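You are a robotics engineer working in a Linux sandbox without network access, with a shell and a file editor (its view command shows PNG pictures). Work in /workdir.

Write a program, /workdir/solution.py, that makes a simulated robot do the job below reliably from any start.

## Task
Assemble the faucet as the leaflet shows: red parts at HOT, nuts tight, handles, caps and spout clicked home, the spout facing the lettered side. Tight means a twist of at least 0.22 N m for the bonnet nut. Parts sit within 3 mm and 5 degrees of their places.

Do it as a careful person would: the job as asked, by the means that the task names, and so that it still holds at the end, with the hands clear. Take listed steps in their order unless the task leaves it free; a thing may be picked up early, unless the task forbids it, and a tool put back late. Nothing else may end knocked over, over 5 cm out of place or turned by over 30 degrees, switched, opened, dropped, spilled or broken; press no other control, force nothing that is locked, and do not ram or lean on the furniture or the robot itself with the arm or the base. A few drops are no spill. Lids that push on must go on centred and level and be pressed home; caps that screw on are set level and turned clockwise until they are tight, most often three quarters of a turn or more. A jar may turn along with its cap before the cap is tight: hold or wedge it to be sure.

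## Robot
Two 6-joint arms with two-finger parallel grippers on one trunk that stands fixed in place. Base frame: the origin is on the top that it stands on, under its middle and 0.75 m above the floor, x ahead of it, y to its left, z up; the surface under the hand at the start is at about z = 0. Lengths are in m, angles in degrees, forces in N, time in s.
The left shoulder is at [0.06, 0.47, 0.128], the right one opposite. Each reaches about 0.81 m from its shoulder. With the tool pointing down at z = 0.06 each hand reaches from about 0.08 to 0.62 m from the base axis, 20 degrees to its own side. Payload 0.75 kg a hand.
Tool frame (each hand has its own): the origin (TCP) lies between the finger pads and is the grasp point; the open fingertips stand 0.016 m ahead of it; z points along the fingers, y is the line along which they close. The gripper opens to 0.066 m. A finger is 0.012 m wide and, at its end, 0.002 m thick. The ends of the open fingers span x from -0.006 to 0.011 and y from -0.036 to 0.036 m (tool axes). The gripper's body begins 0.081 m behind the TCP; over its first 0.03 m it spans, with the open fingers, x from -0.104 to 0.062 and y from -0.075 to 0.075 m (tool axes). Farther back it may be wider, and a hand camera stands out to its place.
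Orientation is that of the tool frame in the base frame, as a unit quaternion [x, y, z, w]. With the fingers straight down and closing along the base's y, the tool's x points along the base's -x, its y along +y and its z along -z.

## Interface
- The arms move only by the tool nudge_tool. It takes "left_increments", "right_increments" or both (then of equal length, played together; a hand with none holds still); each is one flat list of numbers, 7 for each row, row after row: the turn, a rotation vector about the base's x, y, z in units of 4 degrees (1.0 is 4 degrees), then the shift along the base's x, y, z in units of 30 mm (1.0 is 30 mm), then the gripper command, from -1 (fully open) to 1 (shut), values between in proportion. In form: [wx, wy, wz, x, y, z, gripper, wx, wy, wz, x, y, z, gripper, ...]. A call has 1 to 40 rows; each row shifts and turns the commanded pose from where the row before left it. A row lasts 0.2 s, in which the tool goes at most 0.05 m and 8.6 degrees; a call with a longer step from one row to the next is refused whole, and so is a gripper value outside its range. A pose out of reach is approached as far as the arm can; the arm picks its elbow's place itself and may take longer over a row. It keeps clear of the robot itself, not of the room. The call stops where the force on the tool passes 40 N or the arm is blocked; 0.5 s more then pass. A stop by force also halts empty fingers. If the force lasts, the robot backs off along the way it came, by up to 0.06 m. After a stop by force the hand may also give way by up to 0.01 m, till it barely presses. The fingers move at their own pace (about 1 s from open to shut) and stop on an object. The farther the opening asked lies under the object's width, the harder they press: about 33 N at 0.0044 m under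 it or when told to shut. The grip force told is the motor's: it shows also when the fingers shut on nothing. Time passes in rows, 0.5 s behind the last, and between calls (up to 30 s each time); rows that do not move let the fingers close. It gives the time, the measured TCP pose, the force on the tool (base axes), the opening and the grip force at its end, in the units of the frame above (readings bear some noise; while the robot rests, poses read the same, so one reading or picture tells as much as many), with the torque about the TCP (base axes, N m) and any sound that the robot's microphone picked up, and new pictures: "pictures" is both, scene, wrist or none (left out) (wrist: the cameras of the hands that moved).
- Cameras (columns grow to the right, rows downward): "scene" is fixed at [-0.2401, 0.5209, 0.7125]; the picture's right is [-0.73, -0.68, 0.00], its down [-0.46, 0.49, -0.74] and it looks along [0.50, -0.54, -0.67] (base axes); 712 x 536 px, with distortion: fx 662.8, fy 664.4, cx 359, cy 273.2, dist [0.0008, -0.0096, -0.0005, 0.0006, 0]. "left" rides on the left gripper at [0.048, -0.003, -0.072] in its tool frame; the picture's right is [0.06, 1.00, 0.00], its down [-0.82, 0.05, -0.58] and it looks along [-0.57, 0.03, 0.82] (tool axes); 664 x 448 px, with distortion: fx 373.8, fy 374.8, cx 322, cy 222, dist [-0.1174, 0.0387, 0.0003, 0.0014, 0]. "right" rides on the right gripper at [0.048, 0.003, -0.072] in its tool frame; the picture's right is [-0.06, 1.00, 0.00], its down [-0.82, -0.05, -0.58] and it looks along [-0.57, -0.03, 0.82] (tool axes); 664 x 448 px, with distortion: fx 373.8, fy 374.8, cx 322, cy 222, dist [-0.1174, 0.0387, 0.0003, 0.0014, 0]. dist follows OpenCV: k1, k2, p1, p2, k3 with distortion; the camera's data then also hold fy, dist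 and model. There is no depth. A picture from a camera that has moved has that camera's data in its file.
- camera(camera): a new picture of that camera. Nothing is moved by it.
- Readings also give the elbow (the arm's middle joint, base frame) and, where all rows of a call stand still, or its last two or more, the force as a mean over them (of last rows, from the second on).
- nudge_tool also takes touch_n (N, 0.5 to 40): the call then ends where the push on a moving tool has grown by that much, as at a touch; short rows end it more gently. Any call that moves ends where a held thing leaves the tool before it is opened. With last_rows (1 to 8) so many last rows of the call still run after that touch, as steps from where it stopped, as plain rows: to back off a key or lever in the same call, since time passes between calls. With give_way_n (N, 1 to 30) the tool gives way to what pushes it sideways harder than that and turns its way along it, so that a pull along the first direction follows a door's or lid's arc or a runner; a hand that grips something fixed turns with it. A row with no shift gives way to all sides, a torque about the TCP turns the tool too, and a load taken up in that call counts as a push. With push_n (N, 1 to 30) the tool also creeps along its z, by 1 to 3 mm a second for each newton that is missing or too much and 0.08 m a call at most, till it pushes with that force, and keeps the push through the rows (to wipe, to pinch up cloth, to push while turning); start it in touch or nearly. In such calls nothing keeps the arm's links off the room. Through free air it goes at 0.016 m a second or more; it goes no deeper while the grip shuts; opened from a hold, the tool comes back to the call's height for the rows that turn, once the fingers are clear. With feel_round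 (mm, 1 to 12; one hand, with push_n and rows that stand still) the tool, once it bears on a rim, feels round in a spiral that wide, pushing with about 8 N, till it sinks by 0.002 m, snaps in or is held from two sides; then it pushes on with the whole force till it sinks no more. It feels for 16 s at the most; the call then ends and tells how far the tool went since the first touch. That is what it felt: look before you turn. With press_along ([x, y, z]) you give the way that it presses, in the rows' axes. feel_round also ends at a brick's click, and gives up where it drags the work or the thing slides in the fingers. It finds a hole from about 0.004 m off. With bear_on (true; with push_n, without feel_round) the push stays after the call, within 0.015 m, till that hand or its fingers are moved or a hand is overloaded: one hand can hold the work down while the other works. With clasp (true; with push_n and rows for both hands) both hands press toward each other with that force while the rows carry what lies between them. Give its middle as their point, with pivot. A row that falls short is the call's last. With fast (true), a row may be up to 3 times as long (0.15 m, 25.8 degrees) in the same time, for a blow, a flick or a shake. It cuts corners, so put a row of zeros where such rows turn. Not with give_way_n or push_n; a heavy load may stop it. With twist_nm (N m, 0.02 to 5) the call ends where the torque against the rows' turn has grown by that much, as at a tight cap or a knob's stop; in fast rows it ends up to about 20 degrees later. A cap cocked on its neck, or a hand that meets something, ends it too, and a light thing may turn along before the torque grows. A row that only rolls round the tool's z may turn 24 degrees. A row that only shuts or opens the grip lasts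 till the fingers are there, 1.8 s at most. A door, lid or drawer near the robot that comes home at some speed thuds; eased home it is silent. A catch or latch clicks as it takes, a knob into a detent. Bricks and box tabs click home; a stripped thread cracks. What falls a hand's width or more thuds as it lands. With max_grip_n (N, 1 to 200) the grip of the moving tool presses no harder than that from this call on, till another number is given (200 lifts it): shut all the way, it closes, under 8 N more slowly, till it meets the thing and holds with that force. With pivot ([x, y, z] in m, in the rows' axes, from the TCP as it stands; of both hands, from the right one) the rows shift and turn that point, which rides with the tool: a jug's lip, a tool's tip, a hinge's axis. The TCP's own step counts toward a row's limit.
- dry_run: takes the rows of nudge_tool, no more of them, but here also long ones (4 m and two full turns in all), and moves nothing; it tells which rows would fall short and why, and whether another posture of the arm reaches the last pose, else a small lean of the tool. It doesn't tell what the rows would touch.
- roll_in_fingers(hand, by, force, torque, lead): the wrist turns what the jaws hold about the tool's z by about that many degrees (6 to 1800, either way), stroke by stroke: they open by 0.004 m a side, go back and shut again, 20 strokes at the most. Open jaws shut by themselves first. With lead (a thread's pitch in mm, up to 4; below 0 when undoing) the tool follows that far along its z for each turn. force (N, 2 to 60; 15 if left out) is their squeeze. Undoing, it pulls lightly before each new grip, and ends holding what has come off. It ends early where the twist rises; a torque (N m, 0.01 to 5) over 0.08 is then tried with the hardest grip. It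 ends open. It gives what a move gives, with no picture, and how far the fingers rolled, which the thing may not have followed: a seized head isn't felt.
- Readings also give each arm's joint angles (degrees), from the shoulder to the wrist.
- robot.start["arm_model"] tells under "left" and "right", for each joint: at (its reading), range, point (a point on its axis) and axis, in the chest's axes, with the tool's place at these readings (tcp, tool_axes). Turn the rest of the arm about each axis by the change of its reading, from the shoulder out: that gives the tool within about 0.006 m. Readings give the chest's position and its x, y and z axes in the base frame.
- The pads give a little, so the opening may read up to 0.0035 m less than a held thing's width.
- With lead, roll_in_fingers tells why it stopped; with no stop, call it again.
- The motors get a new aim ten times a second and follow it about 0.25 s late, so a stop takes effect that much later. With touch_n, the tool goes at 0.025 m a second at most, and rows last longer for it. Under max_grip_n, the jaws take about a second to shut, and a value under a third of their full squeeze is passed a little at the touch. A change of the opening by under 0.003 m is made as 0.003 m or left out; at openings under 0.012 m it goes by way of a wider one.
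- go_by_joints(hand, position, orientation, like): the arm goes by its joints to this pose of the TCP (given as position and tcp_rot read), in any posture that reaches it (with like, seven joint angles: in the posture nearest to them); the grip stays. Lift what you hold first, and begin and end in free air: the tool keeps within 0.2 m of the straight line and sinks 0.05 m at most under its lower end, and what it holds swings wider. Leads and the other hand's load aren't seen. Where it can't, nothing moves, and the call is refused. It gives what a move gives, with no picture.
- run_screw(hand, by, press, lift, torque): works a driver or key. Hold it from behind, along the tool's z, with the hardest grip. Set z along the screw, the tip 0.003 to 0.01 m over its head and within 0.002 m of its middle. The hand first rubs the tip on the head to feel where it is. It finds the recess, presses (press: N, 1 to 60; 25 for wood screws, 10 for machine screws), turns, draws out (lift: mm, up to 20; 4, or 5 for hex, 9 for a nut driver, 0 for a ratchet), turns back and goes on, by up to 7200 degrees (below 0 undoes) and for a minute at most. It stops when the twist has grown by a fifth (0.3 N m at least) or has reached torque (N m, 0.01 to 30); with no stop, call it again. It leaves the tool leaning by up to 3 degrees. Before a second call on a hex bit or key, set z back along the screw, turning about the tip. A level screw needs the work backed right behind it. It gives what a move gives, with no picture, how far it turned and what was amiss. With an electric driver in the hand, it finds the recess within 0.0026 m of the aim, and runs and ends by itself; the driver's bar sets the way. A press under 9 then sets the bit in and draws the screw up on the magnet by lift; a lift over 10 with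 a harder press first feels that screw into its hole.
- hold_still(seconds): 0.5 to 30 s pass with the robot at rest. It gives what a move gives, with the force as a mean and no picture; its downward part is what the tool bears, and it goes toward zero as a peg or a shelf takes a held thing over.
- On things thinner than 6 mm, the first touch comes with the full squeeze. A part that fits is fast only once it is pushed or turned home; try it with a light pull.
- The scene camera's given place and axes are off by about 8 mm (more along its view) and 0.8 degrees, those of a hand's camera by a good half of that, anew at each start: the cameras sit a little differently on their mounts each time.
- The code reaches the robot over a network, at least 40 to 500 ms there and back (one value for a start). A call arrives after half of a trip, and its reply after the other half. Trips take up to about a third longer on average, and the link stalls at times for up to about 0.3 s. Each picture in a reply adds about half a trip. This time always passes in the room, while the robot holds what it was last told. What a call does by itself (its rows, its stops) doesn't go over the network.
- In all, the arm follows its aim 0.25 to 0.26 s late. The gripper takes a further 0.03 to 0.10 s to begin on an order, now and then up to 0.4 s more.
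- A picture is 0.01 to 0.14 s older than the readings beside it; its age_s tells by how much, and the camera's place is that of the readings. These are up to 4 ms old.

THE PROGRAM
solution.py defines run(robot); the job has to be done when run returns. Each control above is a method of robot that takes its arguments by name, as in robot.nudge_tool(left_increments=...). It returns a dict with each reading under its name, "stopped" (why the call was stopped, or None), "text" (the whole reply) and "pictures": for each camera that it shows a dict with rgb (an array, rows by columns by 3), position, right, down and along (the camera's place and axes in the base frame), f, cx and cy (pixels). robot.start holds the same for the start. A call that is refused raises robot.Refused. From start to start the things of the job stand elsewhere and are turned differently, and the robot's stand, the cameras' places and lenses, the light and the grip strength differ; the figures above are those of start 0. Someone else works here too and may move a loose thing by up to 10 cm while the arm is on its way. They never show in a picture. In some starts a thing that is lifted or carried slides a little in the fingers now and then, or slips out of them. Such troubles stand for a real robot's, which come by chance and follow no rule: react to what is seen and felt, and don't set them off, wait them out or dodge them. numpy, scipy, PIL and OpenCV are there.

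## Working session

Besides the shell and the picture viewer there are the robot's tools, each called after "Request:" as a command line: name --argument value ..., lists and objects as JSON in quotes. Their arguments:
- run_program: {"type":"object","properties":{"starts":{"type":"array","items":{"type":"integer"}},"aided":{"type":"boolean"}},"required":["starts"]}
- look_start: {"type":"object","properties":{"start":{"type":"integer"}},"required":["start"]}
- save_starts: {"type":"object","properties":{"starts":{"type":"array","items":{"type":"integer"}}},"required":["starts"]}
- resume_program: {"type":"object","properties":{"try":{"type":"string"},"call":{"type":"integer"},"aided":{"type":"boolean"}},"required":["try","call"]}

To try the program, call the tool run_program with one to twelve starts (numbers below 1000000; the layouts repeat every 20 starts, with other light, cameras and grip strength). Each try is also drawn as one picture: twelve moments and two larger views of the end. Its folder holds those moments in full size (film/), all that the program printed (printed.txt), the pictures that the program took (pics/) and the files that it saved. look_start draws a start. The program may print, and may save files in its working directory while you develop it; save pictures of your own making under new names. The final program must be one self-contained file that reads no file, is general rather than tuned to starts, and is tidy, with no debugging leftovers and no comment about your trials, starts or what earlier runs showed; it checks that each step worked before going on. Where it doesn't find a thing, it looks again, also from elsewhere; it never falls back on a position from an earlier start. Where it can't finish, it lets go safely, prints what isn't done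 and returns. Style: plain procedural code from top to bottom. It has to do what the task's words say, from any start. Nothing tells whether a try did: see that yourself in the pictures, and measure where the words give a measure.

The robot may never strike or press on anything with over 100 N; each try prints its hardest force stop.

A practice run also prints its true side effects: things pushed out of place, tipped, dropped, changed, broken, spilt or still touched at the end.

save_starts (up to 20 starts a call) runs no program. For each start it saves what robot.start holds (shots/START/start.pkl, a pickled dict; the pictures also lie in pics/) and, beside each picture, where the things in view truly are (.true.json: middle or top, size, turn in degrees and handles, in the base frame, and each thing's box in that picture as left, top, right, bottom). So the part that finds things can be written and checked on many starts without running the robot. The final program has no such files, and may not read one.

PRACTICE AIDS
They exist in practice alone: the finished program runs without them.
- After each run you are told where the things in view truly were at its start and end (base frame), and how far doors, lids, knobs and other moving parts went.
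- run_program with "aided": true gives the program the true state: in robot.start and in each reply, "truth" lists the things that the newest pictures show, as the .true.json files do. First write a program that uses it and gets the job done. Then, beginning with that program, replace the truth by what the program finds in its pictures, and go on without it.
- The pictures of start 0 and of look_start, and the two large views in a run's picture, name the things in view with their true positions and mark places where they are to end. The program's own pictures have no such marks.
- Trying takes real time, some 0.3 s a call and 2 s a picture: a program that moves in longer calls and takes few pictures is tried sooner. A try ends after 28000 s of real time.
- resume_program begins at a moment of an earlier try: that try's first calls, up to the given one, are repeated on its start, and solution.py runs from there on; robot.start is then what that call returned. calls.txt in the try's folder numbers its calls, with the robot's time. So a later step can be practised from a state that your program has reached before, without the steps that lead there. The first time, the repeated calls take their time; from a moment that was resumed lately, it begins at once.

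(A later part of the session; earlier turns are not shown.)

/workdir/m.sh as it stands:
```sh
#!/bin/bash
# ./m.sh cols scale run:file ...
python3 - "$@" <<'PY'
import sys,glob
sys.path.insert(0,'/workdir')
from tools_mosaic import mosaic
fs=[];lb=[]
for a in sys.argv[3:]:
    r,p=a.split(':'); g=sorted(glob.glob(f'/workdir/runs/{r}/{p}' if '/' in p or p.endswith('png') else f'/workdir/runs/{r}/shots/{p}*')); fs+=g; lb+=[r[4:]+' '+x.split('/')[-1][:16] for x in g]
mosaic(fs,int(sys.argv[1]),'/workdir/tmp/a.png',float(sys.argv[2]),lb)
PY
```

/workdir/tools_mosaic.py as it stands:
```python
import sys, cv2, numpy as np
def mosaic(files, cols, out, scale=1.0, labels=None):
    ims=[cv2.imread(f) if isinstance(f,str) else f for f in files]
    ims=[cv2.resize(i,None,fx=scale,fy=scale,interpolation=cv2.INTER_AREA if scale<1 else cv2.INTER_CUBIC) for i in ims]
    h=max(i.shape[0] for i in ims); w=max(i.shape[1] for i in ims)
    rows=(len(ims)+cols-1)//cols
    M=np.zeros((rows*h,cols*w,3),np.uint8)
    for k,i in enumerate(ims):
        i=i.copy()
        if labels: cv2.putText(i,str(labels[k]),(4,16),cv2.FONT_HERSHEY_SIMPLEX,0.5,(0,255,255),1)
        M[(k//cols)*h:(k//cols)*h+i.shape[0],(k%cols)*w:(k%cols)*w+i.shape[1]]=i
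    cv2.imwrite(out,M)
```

View /workdir/tmp/a.png

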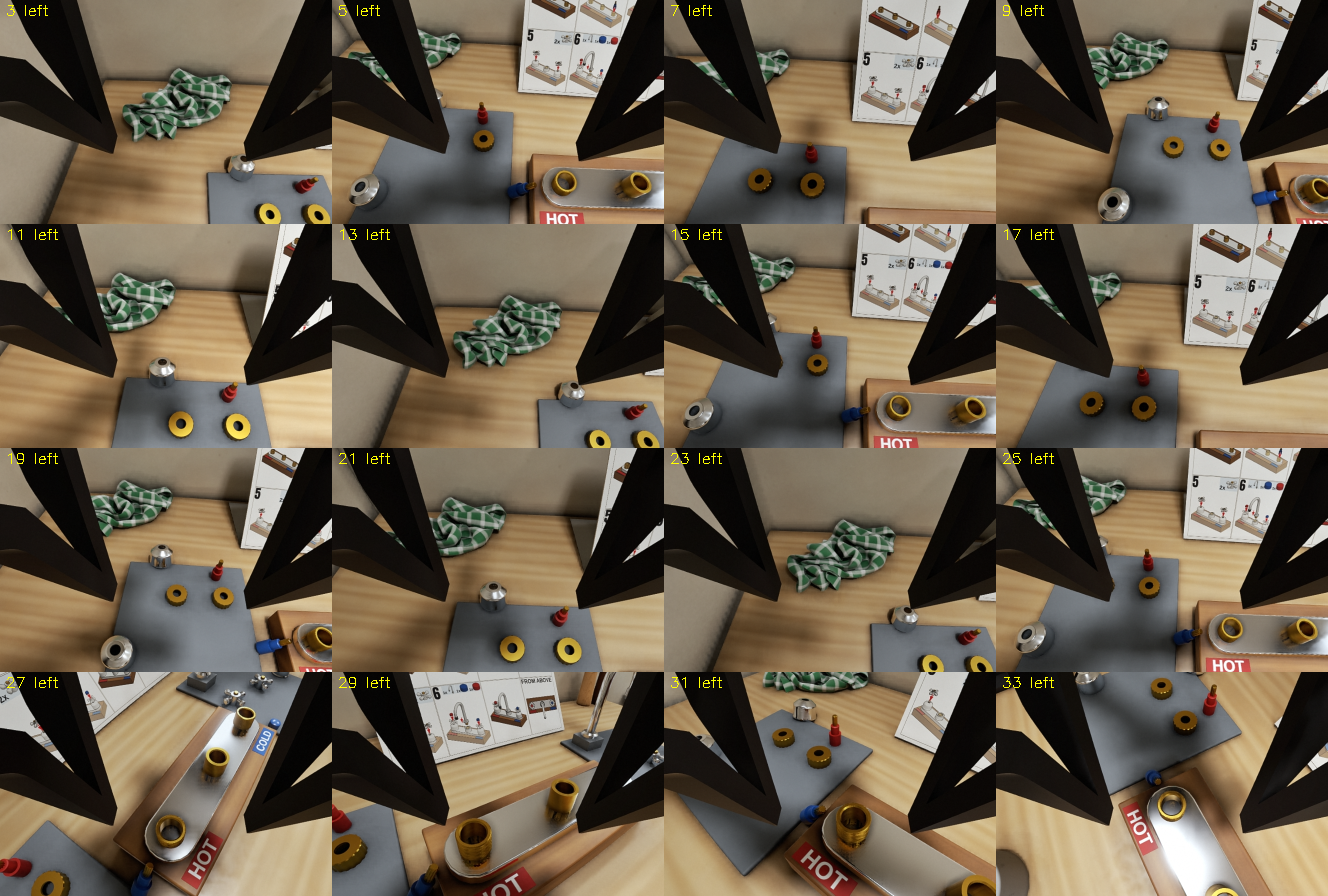

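```bash
cd /workdir && grep -h -o "body \[.*" runs/038_*/dev.txt runs/039_*/dev.txt | grep -v marks | sort | head -40; sed -n 1,200p src/50_paths.py
```

```text
body [ 268.3 -119.2] -0.24
body [ 276.  -112.3] -5.80
body [ 283.5 -108.2] -2.76
body [ 303.9 -120.3] -0.07
body [259.  -18.9] 0.08
body [303.7 -72.8] -0.37
body [307.6 -69.2] 0.18
body [307.6 -69.4] 0.03
body [310.5  26.9] -0.83
body [310.8 -69.8] -0.13
body [311.1  26.9] -0.79
body [311.2 -67.1] 0.60
body [311.5 -70.1] 0.53
body [311.6 -70.1] -0.30
body [311.6 -73.2] -0.44
body [311.8 -68.4] 0.23
body [312.  -69.9] 0.03
body [313.4 -67. ] 0.56
body [313.8  31.6] 0.01
body [314.2 -67.1] 0.50
body [314.9 -66.3] 5.74
body [315.  -66.3] 5.76
body [319.8 -67.8] -0.15
body [321.  32.] 0.80
# ---------------------------------------------------------------- clearance and routes

FINGER_BALLS = np.array([[-2, 1, 13, 3], [7, 1, 13, 3], [-3, 3, 4, 4], [3, 3, 4, 4], [9, 3, 4, 4], [-6, 6, -7, 7],
                         [11, 6, -7, 7], [-10, 11, -22, 10], [14, 11, -22, 10], [-13, 16, -40, 13],
                         [16, 16, -40, 13], [1, 16, -58, 18]]) * MM  # x, y beyond the pad, z, radius
PALM_BALLS = np.array([[x, y, -82, 19] for x in (-13, 9) for y in (-61, -37, -12, 12, 37, 61)]
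                      + [[x, y, z, 21] for x, z in ((-97, -112), (-75, -118)) for y in (-9, 9)]
                      + [[50, 0, -78, 15], [-45, 0, -115, 24], [-12, 0, -112, 28], [0, 0, -150, 40],
                         [0, 0, -195, 38]]) * MM
ELBOW_OUT = 0.075  # how far an elbow may lean out beyond its shoulder, where a wall may be
KEEP_OUT = [(0, 0.78, (1, 0.1, 1)), (0, -0.78, (1, 0.1, 1)), (0.5, 0, (0.1, 1, 1)), (0.39, 0.6, (0.1, 0.14, 0.22)),
            (0.39, -0.6, (0.1, 0.14, 0.22))]  # walls and the far corners of the counter: x and y from the body, half sizes


def solid(T, half, corner=0.0):
    """A box with these half sizes whose upright corners are rounded."""
    return np.r_[T[:3, :3].ravel(), T[:3, 3], half, corner]


def rod(a, b, radius):
    a, b = np.asarray(a, float), np.asarray(b, float)
    return solid(pose((a + b) / 2, swing(UP, b - a)), [radius, radius, np.linalg.norm(b - a) / 2], radius)


def gaps(solids, balls):
    """Distance of each ball from the nearest solid."""
    R, corner = solids[:, :9].reshape(-1, 3, 3), solids[:, 15]
    local = np.abs(balls[:, :3] @ R - solids[:, None, 9:12] @ R) - solids[:, None, 12:15]
    x, y, z = local[..., 0] + corner[:, None], local[..., 1] + corner[:, None], local[..., 2]
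    flat = np.hypot(np.maximum(x, 0), np.maximum(y, 0)) + np.minimum(np.maximum(x, y), 0) - corner[:, None]
    return (np.hypot(np.maximum(flat, 0), np.maximum(z, 0)) + np.minimum(np.maximum(flat, z), 0)).min(0) - balls[:, 3]


def part_solids(part):
    solids = [rod(*apply(part.pose, np.outer([low, high], UP) * MM), radius * MM) for radius, low, high in STACKS[part.kind]]
    if part.kind == "spout":
        line = apply(part.pose, spout_line())
        solids += [rod(a, b, 11 * MM) for a, b in zip(line, line[1:])]
    return solids


def part_balls(kind):
    if kind == "spout":
        line = spout_line()
        return np.array([[*p, 0.015] for a, b in zip(line, line[1:]) for p in np.linspace(a, b, 5)])
    return np.array([[0, 0, (low + high) / 2, np.hypot(radius, (high - low) / 2)] for radius, low, high in STACKS[kind]]) * MM


def arm_solids(hand):
    arm = S.arm[hand]
    T, joints, _ = forward(hand, arm.q + arm.error[:6])
    return [rod(joints[1], joints[2], 0.05), rod(joints[2], joints[4], 0.05),
            solid(T @ pose([-0.025, 0, -0.11]), [0.095, 0.08, 0.13], 0.04)]


def obstacles(hand=None, without=()):
    """Solids for all that stands on the table, and for the other arm if a hand is named."""
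    solids = [solid(S.body @ pose(BLOCK[2] / 2 * UP), BLOCK * [1, 1, 0.5]),
              solid(S.body @ pose(PLATE / 2 * UP), [0.029, 0.132, PLATE / 2], 0.027),
              rod([0, 0, 0], [0, 0, 0.09], 0.05), rod([0, 0, 0], [0, 0, 0.6], 0.03)]
    solids += [rod(*apply(S.body, [mouth * [1, 1, 0], mouth]), 0.0145) for mouth in BOSS.values()]
    solids += [solid(pose(S.body[:3, 3] + [x, y, 0]), half) for x, y, half in KEEP_OUT]
    for name, arm in S.arm.items():
        foot = arm.points[0] * [1, 1, 0]
        solids.append(rod(foot, foot + 0.15 * UP, 0.108))
        if hand not in (None, name):
            solids += arm_solids(name)
    for part in S.parts:
        if part.hand is None and not any(part is other for other in without):
            solids += part_solids(part)
    return np.array(solids + S.scenery)


def hand_balls(opening):
    fingers = FINGER_BALLS + [0, opening / 2, 0, 0]
    return np.r_[fingers, fingers * [1, -1, 1, 1], PALM_BALLS]


def moved_balls(T, balls):
    return np.c_[apply(T, balls[:, :3]), balls[:, 3]]


def clearance(hand, q, solids):
    """The least distance of the arm, and of what it holds, from the solids and the table."""
    arm = S.arm[hand]
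    own = hand_balls(max(arm.width, 0.0))
    if arm.held is not None:
        own = np.r_[own, moved_balls(arm.grip, part_balls(arm.held.kind))]
    T, joints, _ = forward(hand, q + arm.error[:6])
    balls = np.r_[moved_balls(T, own), np.c_[np.linspace(joints[2], joints[4], 7), [0.045] * 7]]
    elbow = ELBOW_OUT + 0.02 - SIDE[hand] * (joints[2, 1] - joints[1, 1])
    return min(gaps(solids, balls).min(), (balls[:, 2] - balls[:, 3]).min() - 0.008, elbow)


def raised(hand, q, height, drift):
    """Joint readings with the tool lifted to this height and shifted by the drift, drawn in as far as the reach requires."""
    T = tool_pose(hand, q)
    if height < T[2, 3] + 0.01:
        return q
    T = shifted(T, [*drift, height - T[2, 3]])
    out = T[:3, 3] - 0.2 * T[:3, 2] - S.arm[hand].points[1]
    excess = np.hypot(*out[:2]) - np.sqrt(max(0.585 ** 2 - out[2] ** 2, 0.01))
    high = posture(hand, shifted(T, -max(excess, 0.0) * unit(out * [1, 1, 0])))
    return q if high is None or np.abs(high - q).max() > np.pi / 2 else high


def ways(hand, goal, drifts):
    """Paths of joint readings to the goal, each higher than the one before."""
    start = S.arm[hand].q
    far = np.linalg.norm(tool_pose(hand)[:2, 3] - tool_pose(hand, goal)[:2, 3]) > 0.09
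    for height in (0.0, 0.1, 0.14, 0.18, 0.22, 0.26, 0.3)[int(far):]:
        first, last = raised(hand, start, height, drifts[0]), raised(hand, goal, height, drifts[1])
        for stops in ([first, last], [first, rest_posture(hand), last])[:1 + (height > 0.25)]:
            legs = [swept(hand, a, b) + [b] for a, b in zip([start] + stops, stops + [goal]) if np.abs(a - b).max() > 1e-6]
            yield sum(legs, [])[:-1] or [goal]


def route(hand, goal):
    """A path to the goal that comes near things only at its ends; None if there is none."""
    solids, ends = obstacles(hand), (S.arm[hand].q, goal)
    rooms = np.array([clearance(hand, q, solids) for q in ends]) - 0.002
    points = np.array([tool_pose(hand, q)[:3, 3] for q in ends])
    for drifts in [np.zeros((2, 2)), *np.random.default_rng(0).uniform(-0.1, 0.1, (10, 2, 2))]:
        passable = []
        for path in ways(hand, goal, drifts):
            room = np.array([clearance(hand, q, solids) for q in path])
            away = np.linalg.norm(np.array([tool_pose(hand, q)[None, :3, 3] for q in path]) - points, axis=2)
            lack = (np.minimum((rooms + 0.4 * away).min(1), 0.03) - room).max()
            if lack <= 0:
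                return path
            if room.min() > min(*rooms, 0.006):
                passable.append((lack + 2e-4 * len(path), path))
        if passable:
            return min(passable, key=lambda way: way[0])[1]
    return None


def travel(hand, T):
    """Bring the tool to T through free air; an empty hand may come the last bit along its fingers."""
    for back in (0.0, 0.04, 0.02) if S.arm[hand].held is None else (0.0,):
        goal = posture(hand, backed(T, back))
        path = None if goal is None else route(hand, goal)
        if path is not None:
            play(hand, path)
            if back:
                glide(hand, T)
            return
    raise Trouble("the %s arm has no free way" % hand)


def rest_pose(hand):
    return pose([0.33, 0.35 * SIDE[hand], 0.3], facing(0))


def rest_posture(hand):
    return posture(hand, rest_pose(hand))


def park(hand):
    if np.linalg.norm(tool_pose(hand)[:3, 3] - rest_pose(hand)[:3, 3]) > 0.04:
        travel(hand, rest_pose(hand))


def view_pose(hand, target, yaw, pitch, distance, off=20.0):
    """Tool pose from which the camera sees the target that far away, off degrees from the fingers' line."""
    R = facing(yaw, pitch)
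    return pose(target - R @ (S.arm[hand].mount[:3, 3] + distance * spin([0, -1, 0], off)[:, 2]), R)


def free_posture(hand, T, solids, room=0.02):
    """Joint readings for T if the arm has that much room there, else None."""
    q = posture(hand, T)
    return q if q is not None and clearance(hand, q, solids) >= room else None


def look_at(hand, target, yaw, distance, pitch=0.0, turns=(0, 25, -25, 50, -50)):
    """A picture of the target from about this direction; None if the arm has no room for one."""
    solids = obstacles(hand)
    for turn in turns:
        for lean in (0, 10, -10, 20, -20, 30, -30, 40):
            T = view_pose(hand, target, yaw + turn, pitch + lean, distance)
            goal = free_posture(hand, T, solids, 0.015)
            if goal is not None and route(hand, goal) is not None:
                travel(hand, T)
                return look(hand)
    return None


def scene_view():
    """A picture from the fixed camera, with both arms out of its way."""
    for hand in HANDS:
        park(hand)
    picture = S.robot.camera(camera="scene")["pictures"]["scene"]
    view = plain_view(picture, camera=pose(picture["position"], np.array([picture["right"], picture["down"], picture["along"]]).T))
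    view.covered = np.pad(np.zeros(np.subtract(view.lab.shape[:2], 8)), 4, constant_values=255)
    return view
```

```bash
cd /workdir && grep -n "spout" runs/039_start147/dev.txt | cut -c1-260 | tail -30; echo; for r in runs/038_* runs/039_*; do echo -n "$r "; grep -h "measure spout" $r/dev.txt | tail -1 | sed 's/\[[-0-9, ]*\] TRUTH/TRUTH/' | cut -c1-150; grep -c SWIVEL $r/dev.txt; done
```

```text
312:[781 t1388] PLAN spout middle right 19.0 tilt 39 at [ 426. -197.   12.] to None
313:[786 t1413] refit spout 0.53 0.6 [ 0.33  1.98 -0.91  0.48 -0.08  1.93] tilt 3 TRUTH d[0.4 0.6 0.4] tilt 3
314:[786 t1413] PLAN spout middle right 25.0 tilt 28 at [ 426. -195.   11.] to None
315:[793 t1450] refit spout 0.67 0.69 [-1.03 -1.13  0.14 -0.1   0.54 -1.77] tilt 3 TRUTH d[2.1 1.5 0.2] tilt 3
333:[835 t1508] measure spout 0.43 [-1.46 -1.77  2.32 -1.03  0.44 -4.41] [36, 33, 35, -26, -41, -53, 25, 21, 36, -30, -39, -50, 34, 33, 34, -26, -43, -52] TRUTH d[-3.5  0.  -0. ] tilt 3 yaw 0.0
335:[839 t1516] refit spout 0.47 0.57 [ 1.29 -0.32 -1.34 -0.13 -2.96 11.86] tilt 3 TRUTH d[0.7 6.7 1.2] tilt 3
346:[857 t1540] measure spout 0.54 [-0.77 -1.57  0.25 -0.27 -0.01  1.26] [87, 60, 19, -49, -24, -45, 80, 84, 17, -39, -24, -48, 82, 63, 12, -52, -23, -46] TRUTH d[ 0.5 -3.   0. ] tilt 0 yaw 4.0
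347:[857 t1540] RESULT spout middle True 0.2 0.3 1.3

runs/038_start120 [877 t1561] measure spout 0.72 [-0.66  0.07  0.15 -0.32  0.17 -0.06] TRUTH d[ 0.5  0.  -0. ] tilt 0 yaw 0.0
1
runs/038_start121 [947 t1781] measure spout 0.68 [-0.13 -0.34 -0.42  0.11  0.24 -1.28] TRUTH d[ 0.5  0.2 -0. ] tilt 0 yaw 0.0
0
runs/038_start122 [986 t1674] measure spout 0.66 [-0.56  0.54 -0.    0.28  0.41  1.51] TRUTH d[ 0.3 -1.9 -0. ] tilt 0 yaw 2.0
0
runs/038_start123 [1047 t2061] measure spout 0.62 [-0.38  0.28 -3.59  0.23  0.08 -0.13] TRUTH d[ 0.5 -1.   0. ] tilt 0 yaw 1.0
0
runs/038_start124 [1067 t1865] measure spout 0.61 [-0.76 -0.19 -0.76  0.06  0.41  0.17] TRUTH d[-0.6  0.4  0. ] tilt 0 yaw 0.0
0
runs/038_start125 [931 t1827] measure spout 0.69 [-0.26 -0.12  0.21  0.2   0.35  0.27] TRUTH d[-0.8 -0.9 -0. ] tilt 0 yaw 1.0
1
runs/038_start126 [885 t1823] measure spout 0.67 [-0.25  0.55 -0.42 -0.52  0.36  1.3 ] TRUTH d[ 0.5 -1.2 -0. ] tilt 0 yaw 1.0
2
runs/038_start127 [962 t1622] measure spout 0.63 [-1.17 -0.5  -0.67 -0.15 -0.11 -0.72] TRUTH d[-0.5 -0.  -0. ] tilt 0 yaw 0.0
1
runs/038_start128 [890 t1580] measure spout 0.65 [ 0.03 -0.7   0.52 -0.12 -0.19 -0.72] TRUTH d[0.5 0.4 0. ] tilt 0 yaw 0.0
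0
runs/038_start129 0
runs/038_start130 [968 t1830] measure spout 0.58 [-0.66  0.14  0.88  0.5   0.36 -1.95] TRUTH d[ 0.5  0.6 -0. ] tilt 0 yaw 0.0
0
runs/038_start131 [953 t1715] measure spout 0.71 [ 0.07  0.04 -0.11 -0.06  0.35  0.83] TRUTH d[ 0.5 -1.6 -0. ] tilt 0 yaw 1.0
0
runs/039_start132 [947 t1769] measure spout 0.66 [ 0.06 -0.03  0.6   0.32  0.39 -0.63] TRUTH d[ 0.5  0.2 -0. ] tilt 0 yaw 0.0
0
runs/039_start133 [903 t1941] measure spout 0.67 [-0.42  0.06 -0.44  0.15  0.16 -2.76] TRUTH d[ 0.5  0.8 -0. ] tilt 0 yaw -1.0
0
runs/039_start134 [887 t1688] measure spout 0.5 [-2.11 -0.23 -5.93  0.04  1.18 -0.98] TRUTH d[-0.5  0.   0. ] tilt 0 yaw -1.0
0
runs/039_start135 [838 t1520] measure spout 0.69 [ 0.   -0.06  0.58 -0.05  0.21 -1.08] TRUTH d[-0.5 -0.   0. ] tilt 0 yaw 0.0
0
runs/039_start136 [1166 t2097] measure spout 0.68 [-0.17 -0.25 -1.18 -0.09  0.35  0.11] TRUTH d[-0.6 -0.4  0. ] tilt 0 yaw 0.0
0
runs/039_start137 [887 t1608] measure spout 0.68 [ 0.21 -0.55  0.34  0.24  0.05 -0.53] TRUTH d[-0.5  0.8  0. ] tilt 0 yaw -1.0
1
runs/039_start138 [974 t1707] measure spout 0.48 [-2.52 -2.39 -1.38 -0.15  0.88 -0.41] TRUTH d[-0.5 -0.   0. ] tilt 0 yaw 0.0
0
runs/039_start139 [886 t1704] measure spout 0.72 [-0.7   0.2  -0.36 -0.45  0.15  2.05] TRUTH d[-0.5 -1.2  0. ] tilt 0 yaw 2.0
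2
runs/039_start144 [854 t1641] measure spout 0.57 [-0.86 -0.14 -2.25 -0.05  0.56 -1.99] TRUTH d[0.  1.5 0. ] tilt 0 yaw -1.0
0
runs/039_start147 [857 t1540] measure spout 0.54 [-0.77 -1.57  0.25 -0.27 -0.01  1.26] TRUTH d[ 0.5 -3.   0. ] tilt 0 yaw 4.0
1
runs/039_start149 [916 t1687] measure spout 0.6 [-0.28 -0.39 -0.92  0.26  0.65  0.39] TRUTH d[ 0.5 -1.  -0. ] tilt 0 yaw 0.0
0
runs/039_start150 [956 t1874] measure spout 0.52 [-0.29 -0.22 -6.    0.13  0.55  0.1 ] TRUTH d[ 0.5 -0.4 -0. ] tilt 0 yaw 0.0
0
```

```bash
cd /workdir && sed -n 312,350p runs/039_start147/dev.txt | cut -c1-230; ls runs/039_start147/shots | tail -14; cat src/70_grasp.py
```

```text
[781 t1388] PLAN spout middle right 19.0 tilt 39 at [ 426. -197.   12.] to None
[786 t1413] refit spout 0.53 0.6 [ 0.33  1.98 -0.91  0.48 -0.08  1.93] tilt 3 TRUTH d[0.4 0.6 0.4] tilt 3
[786 t1413] PLAN spout middle right 25.0 tilt 28 at [ 426. -195.   11.] to None
[793 t1450] refit spout 0.67 0.69 [-1.03 -1.13  0.14 -0.1   0.54 -1.77] tilt 3 TRUTH d[2.1 1.5 0.2] tilt 3
[797 t1456] at grasp [0.81 0.4  0.82 0.13 0.14 0.12] F[ 4.8  3.4 -0.1] M[-0.05  0.03  0.04] w35.6 g0.0
[798 t1457] shut [0.57 0.04 1.05 0.14 0.17 0.16] F[-0.1 -0.9  0.1] M[ 0.09 -0.1   0.01] w16.3 g26.5
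[800 t1459] held 0.65 firm [-0.53 -0.28  0.16 -0.58  0.67  0.33] [52, 31, 40, 43, 40] F[ 0.2  0.  -4.3] M[ 0.12 -0.06 -0.02] w16.3 g25.2 TRUTH d[ 4.2  1.4 -0.4] tilt 2 vs 3
[802 t1466] held 0.72 firm [-0.27 -0.2   0.06 -0.3   0.56  0.2 ] [62, 41, 38, 35, 37] F[ 3.6  5.2 -1.2] M[-0.09 -0.06 -0.01] w16.3 g25.2 TRUTH d[2.5 0.2 1.1] tilt 1 vs 1
[802 t1466] body 0.89 36 marks 0 2 [ 0.49  3.37 -0.01 -0.   -0.   -0.07]
[804 t1472] body 0.89 129 marks 95 99 [-0.43 -0.02 -0.11  0.03 -0.01  0.12]
[819 t1490]    sink 0 [-0.9  0.  17.1] [-0.1   0.21  0.4 ] F[-1.8 -4.3 -1.2] M[ 0.07 -0.12  0.01] w16.3 g25.9
[820 t1490]    sink 0 [-0.8  0.1 16.9] [-0.11  0.21  0.39] F[-0.1 -1.1  0.3] M[-0.12 -0.06  0.06] w16.3 g25.7
[821 t1491]    sink 0 [-0.4  0.1 13.3] [-0.33  0.36  0.47] F[-0.8 -0.6 -0.9] M[-0.07 -0.11  0.03] w16.3 g26.8
[822 t1492]    sink 0 [-0.5 -0.3 11.7] [-0.43  0.37  0.41] F[-0.4  0.8 -0.7] M[-0.07  0.    0.03] w16.3 g26.3
[823 t1493]    sink 0 [-0.7 -1.1  5.3] [-1.02  0.79  0.43] F[-2.2 -1.4 -1.9] M[ 0.1  -0.23 -0.06] w16.3 g25.9
[824 t1494]    sink 0 [-0.5 -1.2  4.6] [-1.1   0.87  0.41] F[-0.5 -1.5 -0.6] M[ 0.13 -0.12  0.02] w16.3 g26.3
[825 t1495]    sink 0 [-0.6 -1.1  2.2] [-1.2   0.92  0.3 ] F[0.9 1.2 0. ] M[ 0.02 -0.09  0.01] w16.3 g26.1
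[826 t1496]    sink 0 [-0.4 -1.3  0.8] [-1.28  0.95  0.39] F[-0.6 -1.3  0.7] M[ 0.12 -0.23 -0.04] w16.3 g26.2
[827 t1496]    sink 0 [-0.5 -1.2  0.9] [-1.26  1.03  0.3 ] F[-0.2 -1.4  4.3] M[-0.08 -0.09  0.07] w16.3 g27.0
[828 t1497]    sink 7 [-0.8 -1.4  0.4] [-1.34  1.14  0.32] F[-2.3 -1.4  6.7] M[ 0.21 -0.15 -0.04] w16.3 g26.3
[835 t1508] body 0.55 139 marks 54 81 [ 1.11  1.35 -0.01  0.   -0.02  0.12]
[835 t1508] measure spout 0.43 [-1.46 -1.77  2.32 -1.03  0.44 -4.41] [36, 33, 35, -26, -41, -53, 25, 21, 36, -30, -39, -50, 34, 33, 34, -26, -43, -52] TRUTH d[-3.5  0.  -0. ] tilt 3 yaw 0.0
[835 t1508] SWIVEL right 2.7 4 4 [0.   0.   0.07] 40
[839 t1516] refit spout 0.47 0.57 [ 1.29 -0.32 -1.34 -0.13 -2.96 11.86] tilt 3 TRUTH d[0.7 6.7 1.2] tilt 3
[843 t1521] at grasp [ 0.57  0.81  0.57  0.18 -0.47 -0.09] F[-1.6 -1.7  0.3] M[-0.05  0.05  0.04] w36.3 g0.0
[844 t1522] shut [ 1.06  0.78  0.62  0.2  -0.29 -0.34] F[-3.4 -4.3 -0.8] M[-0.03  0.04 -0.05] w16.3 g26.3
[845 t1524]    turned 4 [-1.52 -0.97  0.1  -0.18 -0.02 -0.13] F[-4.6 -4.8  0.9] M[-0.09 -0.14 -0.04] w16.3 g26.2
[846 t1524]    sink 0 [-1.7 -0.8  3.2] [-0.12  0.18 -0.02] F[-1.6 -2.7  3.3] M[-0.28  0.06  0.  ] w16.3 g26.3
[847 t1525]    sink 0 [-1.9 -0.8  2.7] [-0.2   0.23 -0.19] F[-2.4 -2.1  4.9] M[-0.04  0.02  0.09] w16.3 g26.2
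[848 t1526]    sink 8 [-1.8 -0.3  2.4] [-0.1   0.23 -0.32] F[-0.5 -1.3 13.8] M[-0.2   0.04  0.07] w16.3 g25.8
[849 t1527]    sink 17 [-2.2 -0.7  2.2] [-0.25  0.02 -0.16] F[ 0.5  2.8 14. ] M[ 0.28 -0.09 -0.04] w16.3 g26.2
[850 t1528]    >> nudge_tool None snap
[850 t1528]    sink 17 [-2.8 -1.1  1.4] [-0.37 -0.12  0.14] F[ 1.1  3.3 17.6] M[ 0.02 -0.03  0.07] w16.3 g26.0
[857 t1540] body 0.46 134 marks 51 80 [ 0.24  0.61 -0.01 -0.   -0.01  0.37]
[857 t1540] measure spout 0.54 [-0.77 -1.57  0.25 -0.27 -0.01  1.26] [87, 60, 19, -49, -24, -45, 80, 84, 17, -39, -24, -48, 82, 63, 12, -52, -23, -46] TRUTH d[ 0.5 -3.   0. ] tilt 0 yaw 4.0
[857 t1540] RESULT spout middle True 0.2 0.3 1.3
[857 t1540] CHECKPOINT step12 857
[858 t1547] END 0
0786_092_refit.jpg
0786_093_refit.jpg
0793_094_refit.jpg
0793_095_refit.jpg
0800_096_held.jpg
0802_097_held.jpg
0802_098_nobody.jpg
0805_099_hover.jpg
0835_100_measure.jpg
0835_101_measure.jpg
0839_102_refit.jpg
0839_103_refit.jpg
0857_104_measure.jpg
0857_105_measure.jpg
# ---------------------------------------------------------------- taking parts and putting them down

def backed(T, distance):
    """Tool pose T drawn back along the fingers."""
    return T @ pose(-distance * UP)


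def tool_yaw(T):
    return heading(np.cross(T[:3, 1], UP))


def other_hand(hand):
    return HANDS[1 - HANDS.index(hand)]


def name_of(part):
    return " ".join(filter(None, (part.colour, part.kind)))


def forget(part, doubted=False):
    """Strike a part from the known ones, so that it is looked for again; a doubted pose counts for less from then on."""
    S.parts = [other for other in S.parts if other is not part]
    S.phantoms += [part] * doubted
    S.last_seen = middle(part)


def untwisted(T, model):
    """T turned about its own axis as the model is."""
    return pose(T[:3, 3], swing(model[:3, 2], T[:3, 2]) @ model[:3, :3])


def alike(kind, T, model):
    """Of the poses in which the part looks as it does at T, the one turned most like the model."""
    if kind in ("handle", "spout"):
        return max(T @ turns(kind), key=lambda other: other[:3, 0] @ model[:3, 0])
    return untwisted(T, model)


def refit(part, views):
    """Correct a loose part's pose from fresh views, or strike it from the known ones if it is not there."""
    poses = [part.pose, grounded(part)]
    if part.kind == "spout" or abs(part.pose[2, 2]) < 0.7:
        poses += [pose(middle(part), spin(UP, yaw)) @ pose(-middle(part)) @ part.pose for yaw in (-12, -8, -4, 4, 8, 12)]
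    if part.kind == "spout" and part.pose[2, 2] < 0.7:
        poses += rocked(part)
    if part.kind != "spout" and (part.strayed or part.kind == "cap"):
        point = middle(part) * [1, 1, 0] + (lowest(part.kind, part.pose) + 0.014) * UP
        poses += resting(part.kind, point, True) + resting(part.kind, point, False)[0 if part.strayed else -1:]
    ranked = scan(views, lambda eye: part_edges(part.kind, part.colour, eye), poses, square_grid(0.012, 0.002), 4)
    found = best_fit(part.kind, part.colour, leading(ranked, 3), views, (14, 9, 6, 4, 3, 3))
    latest = fit_part(found, views[-1:], (5, 3, 3), [3 * MM, 3 * MM, 1 * MM, 1e-3, 1e-3, 0.03 if part.kind == "handle" else 1e-3])
    say("refit", name_of(part), round(found.share, 2), round(latest, 2), dpose(part.pose, found.pose), "tilt", round(angle(found.pose[:3, 2], UP)), pose_truth(found))  #dev
    for view in views: shot("refit", view, [outline(view, part.kind, part.colour, found.pose)])  #dev
    if found.share < SURE[part.kind] or latest < 0.6 * SURE[part.kind]:
        forget(part, doubted=True)
        raise Trouble("the %s is not where it was" % name_of(part))
    part.pose = alike(part.kind, found.pose, part.pose)


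def spans(hand, kind):
    """Whether the shut fingers stand as far apart as this kind of part is wide; a valve has two widths."""
    return -5 < S.arm[hand].width / MM - HOLD[kind][1] < (8 if kind == "valve" else 5)


def collar_swing(view, T):
    """How the held spout has swung from T about the y axis; its collar alone shows that."""
    def collar(eye):
        edges = part_edges("spout", None, eye)
        return edges[edges[:, 2] < 0.0315]

    swings = [pose([0, 0, 0], spin([0, 1, 0], tilt)) for tilt in sorted(range(-30, 31), key=abs)]
    scores = [scan([view], collar, [one @ T], np.outer([-1.5, 0, 1.5], [0, MM, 0]), 2)[0][0] for one in swings]
    return swings[np.argmax(scores) if max(scores) > max(scores[:5]) + 0.08 else 0]


def see_held(hand, view):
    """Measure how the held part sits in the fingers; it may have slid down the pads or swung between them."""
    arm = S.arm[hand]
    kind, colour = arm.held.kind, arm.held.colour
    plumb = pose(PINCH, swing(UP, -view.tool[2, :3] * [1, 0, 1]))
    inner, before = SimpleNamespace(**vars(view)), inverse(plumb) @ arm.first_grip
    inner.camera, hinge = inverse(plumb) @ camera_mount(hand), inverse(before)[:3, 3]
    if kind == "spout":
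        before = collar_swing(inner, before) @ before
    firm = new_part(kind, before, colour)
    firm.share = fit_part(firm, [inner], (12, 8, 5, 3, 3), [2 * MM, 0.3 * MM, 0.7 * MM, 0.02, 0.03, 0.05], hinge)
    firm.evidence += 0.2 * abs(firm.evidence) + 6
    poses = [pose([0, 0, slide * MM], spin([0, 1, 0], tilt)) @ before
             for slide in (-3, 0, 3, 6, 9) for tilt in (-36, -24, -12, -6, 0, 6, 12, 24, 36)]
    fits = [firm]
    for _, T in scan([inner], lambda eye: part_edges(kind, colour, eye), poses, np.outer(np.arange(-2, 3), [1.2 * MM, 0, 0]), 4)[:4]:
        fit = new_part(kind, T, colour)
        fit.share = fit_part(fit, [inner], (12, 8, 5, 3, 3), [1.2 * MM, 0.3 * MM, 3 * MM, 0.02, 0.15, 0.1], hinge)
        ahead, _, down, _, swung, _ = np.abs(difference(before @ pose(hinge), fit.pose @ pose(hinge)))
        fit.evidence -= 1.5 * (ahead / MM) ** 2 + down / MM + 11 * swung
        fits.append(fit)
    best = max(fits, key=lambda fit: fit.evidence)
    say("held", round(best.share, 2), "firm" if best is firm else "LOOSE", dpose(before @ pose(hinge), best.pose @ pose(hinge)), [round(f.evidence) for f in fits], ft(hand), held_truth(hand, plumb @ best.pose))  #dev
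    shot("held", view, [outline(view, kind, colour, view.tool @ plumb @ best.pose)])  #dev
    if not spans(hand, kind) or best.share < 0.6 * SURE[kind]:
        raise Trouble("the %s does not sit right in the fingers" % name_of(arm.held))
    arm.grip, arm.first_grip = plumb @ best.pose, plumb @ (before if best is firm else best.pose)


def approach(part, move, leeway):
    """Bring the open hand before the part and see it from there; whether the planned grasp still suits."""
    hand, T = move.hand, grounded(part) @ move.grasp
    S.attempt = [(hand, T)]
    park(other_hand(hand))
    S.arm[hand].opening = opening_for(part.kind)
    views = [look_at(hand, apply(T, PINCH), tool_yaw(T), 0.2 + 0.08 * (part.kind == "spout"), turns=(70, -70, 45, -45, 100, -100))]
    travel(hand, backed(T, standoff(part.kind)))
    refit(part, [view for view in views if view is not None] + [look(hand)])
    change = difference(T, part.pose @ move.grasp)
    free = np.isfinite(grasp_costs(hand, part, grounded(part), grounded(part) @ move.grasp))
    return free and np.linalg.norm(change[:3]) < 0.01 * leeway and np.linalg.norm(change[3:]) < np.radians(8) * leeway


def close_on(part, move):
    """Bring the fingers round the part and shut them on it."""
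    hand, T = move.hand, part.pose @ move.grasp
    glide(hand, backed(T, 0.025))
    settle(hand, backed(T, 0.025), 1.5 * MM, 4 * MM)
    glide(hand, backed(T, 0.002), 0.008)
    settle(hand, T, 1 * MM, 1 * MM, tries=6)
    say("at grasp", err(hand, T), ft(hand))  #dev
    if np.linalg.norm(tool_pose(hand)[:3, 3] - T[:3, 3]) > 0.004:
        raise Trouble("the fingers do not get round the %s" % name_of(part))
    set_fingers(hand, 0)
    say("shut", err(hand, T), ft(hand))  #dev
    if not spans(hand, part.kind):
        set_fingers(hand, opening_for(part.kind))
        forget(part, doubted=True)
        raise Trouble("the fingers missed the %s" % name_of(part))


def take(part, move):
    """Take hold of the part, lift it and see how it sits."""
    hand, arm = move.hand, S.arm[move.hand]
    close_on(part, move)
    grip = inverse(tool_pose(hand)) @ part.pose
    R = swing(grip[:3, 2], grip[:3, 2] * [1, 0, 1]) @ grip[:3, :3]
    centre = apply(move.grasp, PINCH)
    arm.grip = arm.first_grip = pose(apply(grip, centre) * [1, 0, 1] - R @ centre, R)
    arm.held, part.hand, part.boss = part, hand, None
    glide(hand, shifted(part.pose @ move.grasp, standoff(part.kind) * UP))
    see_held(hand, look(hand))


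def draw_back(hand):
    """Draw the hand a little way off: an empty one along its fingers, a laden one upward."""
    T = tool_pose(hand)
    goals = [backed(T, 0.045), shifted(T, 0.045 * UP), backed(T, 0.025), shifted(T, 0.025 * UP)]
    for goal in goals if S.arm[hand].held is None else goals[1::2]:
        if posture(hand, goal) is not None:
            glide(hand, goal)
            return


def let_go(hand):
    """Open the fingers where they are and draw them back."""
    arm = S.arm[hand]
    part, arm.held = arm.held, None
    part.pose = tool_pose(hand) @ arm.grip
    relax(hand, [0.0 if part.clicked else 0.6])
    set_fingers(hand, max(opening_for(part.kind), min(OPEN, arm.width + 0.012)))
    part.hand = None
    draw_back(hand)


def best_turn(hand, places, tilts=((0, 0.0),)):
    """Of these places, the poses that look like them and their tilts, the one in which the arm best leaves its part."""
    arm = S.arm[hand]
    rocks = np.array([pose(PINCH, spin([0, 1, 0], tilt)) @ pose(-PINCH) for tilt, _ in tilts])
    tools = np.array([(T @ turns(arm.held.kind) @ inverse(arm.grip))[:, None] @ rocks for T in places])
    costs = np.array([grasp_costs(hand, arm.held, T, poses) for T, poses in zip(places, tools)]) + [cost for _, cost in tilts]
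    if not np.isfinite(costs.min()):
        raise Trouble("the %s arm cannot place the %s as it holds it" % (hand, name_of(arm.held)))
    S.attempt = [(hand, tools[np.unravel_index(costs.argmin(), costs.shape)])]
    return S.attempt[0][1] @ arm.grip


def set_down(hand, place, margin):
    """Lower the held part onto the table from this far above its place, and let go."""
    arm = S.arm[hand]
    T = place @ inverse(arm.grip)
    travel(hand, shifted(T, standoff(arm.held.kind) * UP))
    glide(hand, shifted(T, margin * UP))
    settle(hand, shifted(T, margin * UP), 2 * MM, 3 * MM)
    glide(hand, shifted(T, -0.01 * UP), 0.003, contact=True, touch_n=4)
    say("down", err(hand, T), ft(hand))  #dev
    let_go(hand)


def put_down(hand, place):
    """Carry the held part to a place on the table and set it down there."""
    arm = S.arm[hand]
    part, tilts = arm.held, tippings(arm.held.kind)
    travel(hand, shifted(best_turn(hand, [place], tilts) @ inverse(arm.grip), standoff(part.kind) * UP))
    see_held(hand, look(hand))
    set_down(hand, best_turn(hand, [place], tilts), 0.011)
    part.pose = place
```

```bash
cd /workdir && for r in runs/03[3-9]_*; do if grep -q SWIVEL $r/dev.txt 2>/dev/null; then echo $r; grep -h -E "measure spout|SWIVEL|PLAN spout" $r/dev.txt | sed 's/\[[-0-9, ]*\] TRUTH/TRUTH/' | cut -c1-150; fi; done; ./m.sh 2 1 039_start147:0835 039_start147:0857
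```

```text
runs/037_start25
[759 t1472] PLAN spout middle right 7.8 tilt 8 at [ 388. -340.   10.] to None
[781 t1525] PLAN spout middle right 18.3 tilt 4 at [ 324. -326.   28.] to [ 408. -462.   26.]
[799 t1571] PLAN spout middle right 11.2 tilt 50 at [ 408. -462.   26.] to None
[807 t1592] PLAN spout middle right 15.9 tilt 46 at [ 405. -462.   30.] to None
[812 t1614] PLAN spout middle right 16.3 tilt 46 at [ 408. -459.   28.] to None
[866 t1716] measure spout 0.66 [-0.26 -0.01  0.53 -0.45 -2.05 -1.74] TRUTH d[-2.8  1.1  0. ] tilt 2 yaw -1.0
[866 t1716] SWIVEL right 2.2 2 2 [0.   0.   0.09] 30
[891 t1763] measure spout 0.75 [-0.31  0.2  -0.28  0.02 -0.01 -0.04] TRUTH d[ 0.2 -0.9 -0. ] tilt 0 yaw 1.0
runs/038_start120
[794 t1433] PLAN spout middle right 16.9 tilt 28 at [ 385. -225.   10.] to None
[850 t1510] measure spout 0.48 [-0.63 -0.32  2.72  0.08 -0.06 -0.02] TRUTH d[-3.5 -1.   0. ] tilt 2 yaw 1.0
[850 t1510] SWIVEL left 2.8 0 0 [0.   0.   0.07] 40
[877 t1561] measure spout 0.72 [-0.66  0.07  0.15 -0.32  0.17 -0.06] TRUTH d[ 0.5  0.  -0. ] tilt 0 yaw 0.0
runs/038_start125
[851 t1706] PLAN spout middle right 7.9 tilt 8 at [ 388. -340.   10.] to None
[909 t1790] measure spout 0.72 [ 0.48  0.19  1.88  0.05 -1.85 -2.57] TRUTH d[-3.8  2.1  0. ] tilt 2 yaw -2.0
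[909 t1790] SWIVEL right 2.3 3 3 [0.   0.   0.09] 30
[931 t1827] measure spout 0.69 [-0.26 -0.12  0.21  0.2   0.35  0.27] TRUTH d[-0.8 -0.9 -0. ] tilt 0 yaw 1.0
runs/038_start126
[787 t1653] PLAN spout middle right 27.0 tilt 40 at [ 447. -220.    7.] to [321.  32.  60.]
[832 t1724] measure spout 0.48 [  0.47  -2.4    2.49  -0.52   0.54 122.58] TRUTH d[ 72.7 -40.8  -0.2] tilt 2 yaw 120.0
[832 t1724] SWIVEL left 5.5 -123 -123 [0.   0.   0.07] 30
[864 t1785] measure spout 0.55 [ 0.09  0.81  0.21  1.16 -1.81 -1.02] TRUTH d[-3.5 -1.2  0. ] tilt 2 yaw 1.0
[864 t1785] SWIVEL left 2.6 1 1 [0.   0.   0.07] 40
[885 t1823] measure spout 0.67 [-0.25  0.55 -0.42 -0.52  0.36  1.3 ] TRUTH d[ 0.5 -1.2 -0. ] tilt 0 yaw 1.0
runs/038_start127
[887 t1501] PLAN spout middle right 18.9 tilt 39 at [ 425. -197.   12.] to None
[937 t1585] measure spout 0.48 [-0.85 -1.11  0.99 -1.09 -0.97  2.13] TRUTH d[-3.5 -2.   0. ] tilt 2 yaw 2.0
[937 t1585] SWIVEL right 2.7 -2 -2 [0.   0.   0.07] 40
[962 t1622] measure spout 0.63 [-1.17 -0.5  -0.67 -0.15 -0.11 -0.72] TRUTH d[-0.5 -0.  -0. ] tilt 0 yaw 0.0
runs/039_start137
[818 t1503] PLAN spout middle right 13.0 tilt 28 at [ 414. -294.   10.] to None
[865 t1568] measure spout 0.6 [ 0.55 -0.03  2.23  0.12 -1.81  0.31] TRUTH d[-3.5  0.8  0. ] tilt 2 yaw -1.0
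[865 t1568] SWIVEL right 3.0 0 0 [0.   0.   0.07] 40
[887 t1608] measure spout 0.68 [ 0.21 -0.55  0.34  0.24  0.05 -0.53] TRUTH d[-0.5  0.8  0. ] tilt 0 yaw -1.0
runs/039_start139
[791 t1551] PLAN spout middle right 28.3 tilt 40 at [ 440. -189.   10.] to [317.  27.  60.]
[837 t1615] measure spout 0.49 [ -0.97  -3.19   4.97  -0.17  -0.21 116.07] TRUTH d[ 70.8 -41.7  -0.2] tilt 2 yaw 118.0
[837 t1615] SWIVEL left 4.8 -116 -116 [0.   0.   0.07] 30
[864 t1666] measure spout 0.58 [-0.12  0.85  1.11  1.78 -1.98 -1.98] TRUTH d[-3.5 -0.2  0. ] tilt 2 yaw 0.0
[864 t1666] SWIVEL left 2.6 2 2 [0.   0.   0.07] 40
[886 t1704] measure spout 0.72 [-0.7   0.2  -0.36 -0.45  0.15  2.05] TRUTH d[-0.5 -1.2  0. ] tilt 0 yaw 2.0
runs/039_start147
[781 t1388] PLAN spout middle right 19.0 tilt 39 at [ 426. -197.   12.] to None
[786 t1413] PLAN spout middle right 25.0 tilt 28 at [ 426. -195.   11.] to None
[835 t1508] measure spout 0.43 [-1.46 -1.77  2.32 -1.03  0.44 -4.41] TRUTH d[-3.5  0.  -0. ] tilt 3 yaw 0.0
[835 t1508] SWIVEL right 2.7 4 4 [0.   0.   0.07] 40
[857 t1540] measure spout 0.54 [-0.77 -1.57  0.25 -0.27 -0.01  1.26] TRUTH d[ 0.5 -3.   0. ] tilt 0 yaw 4.0
```

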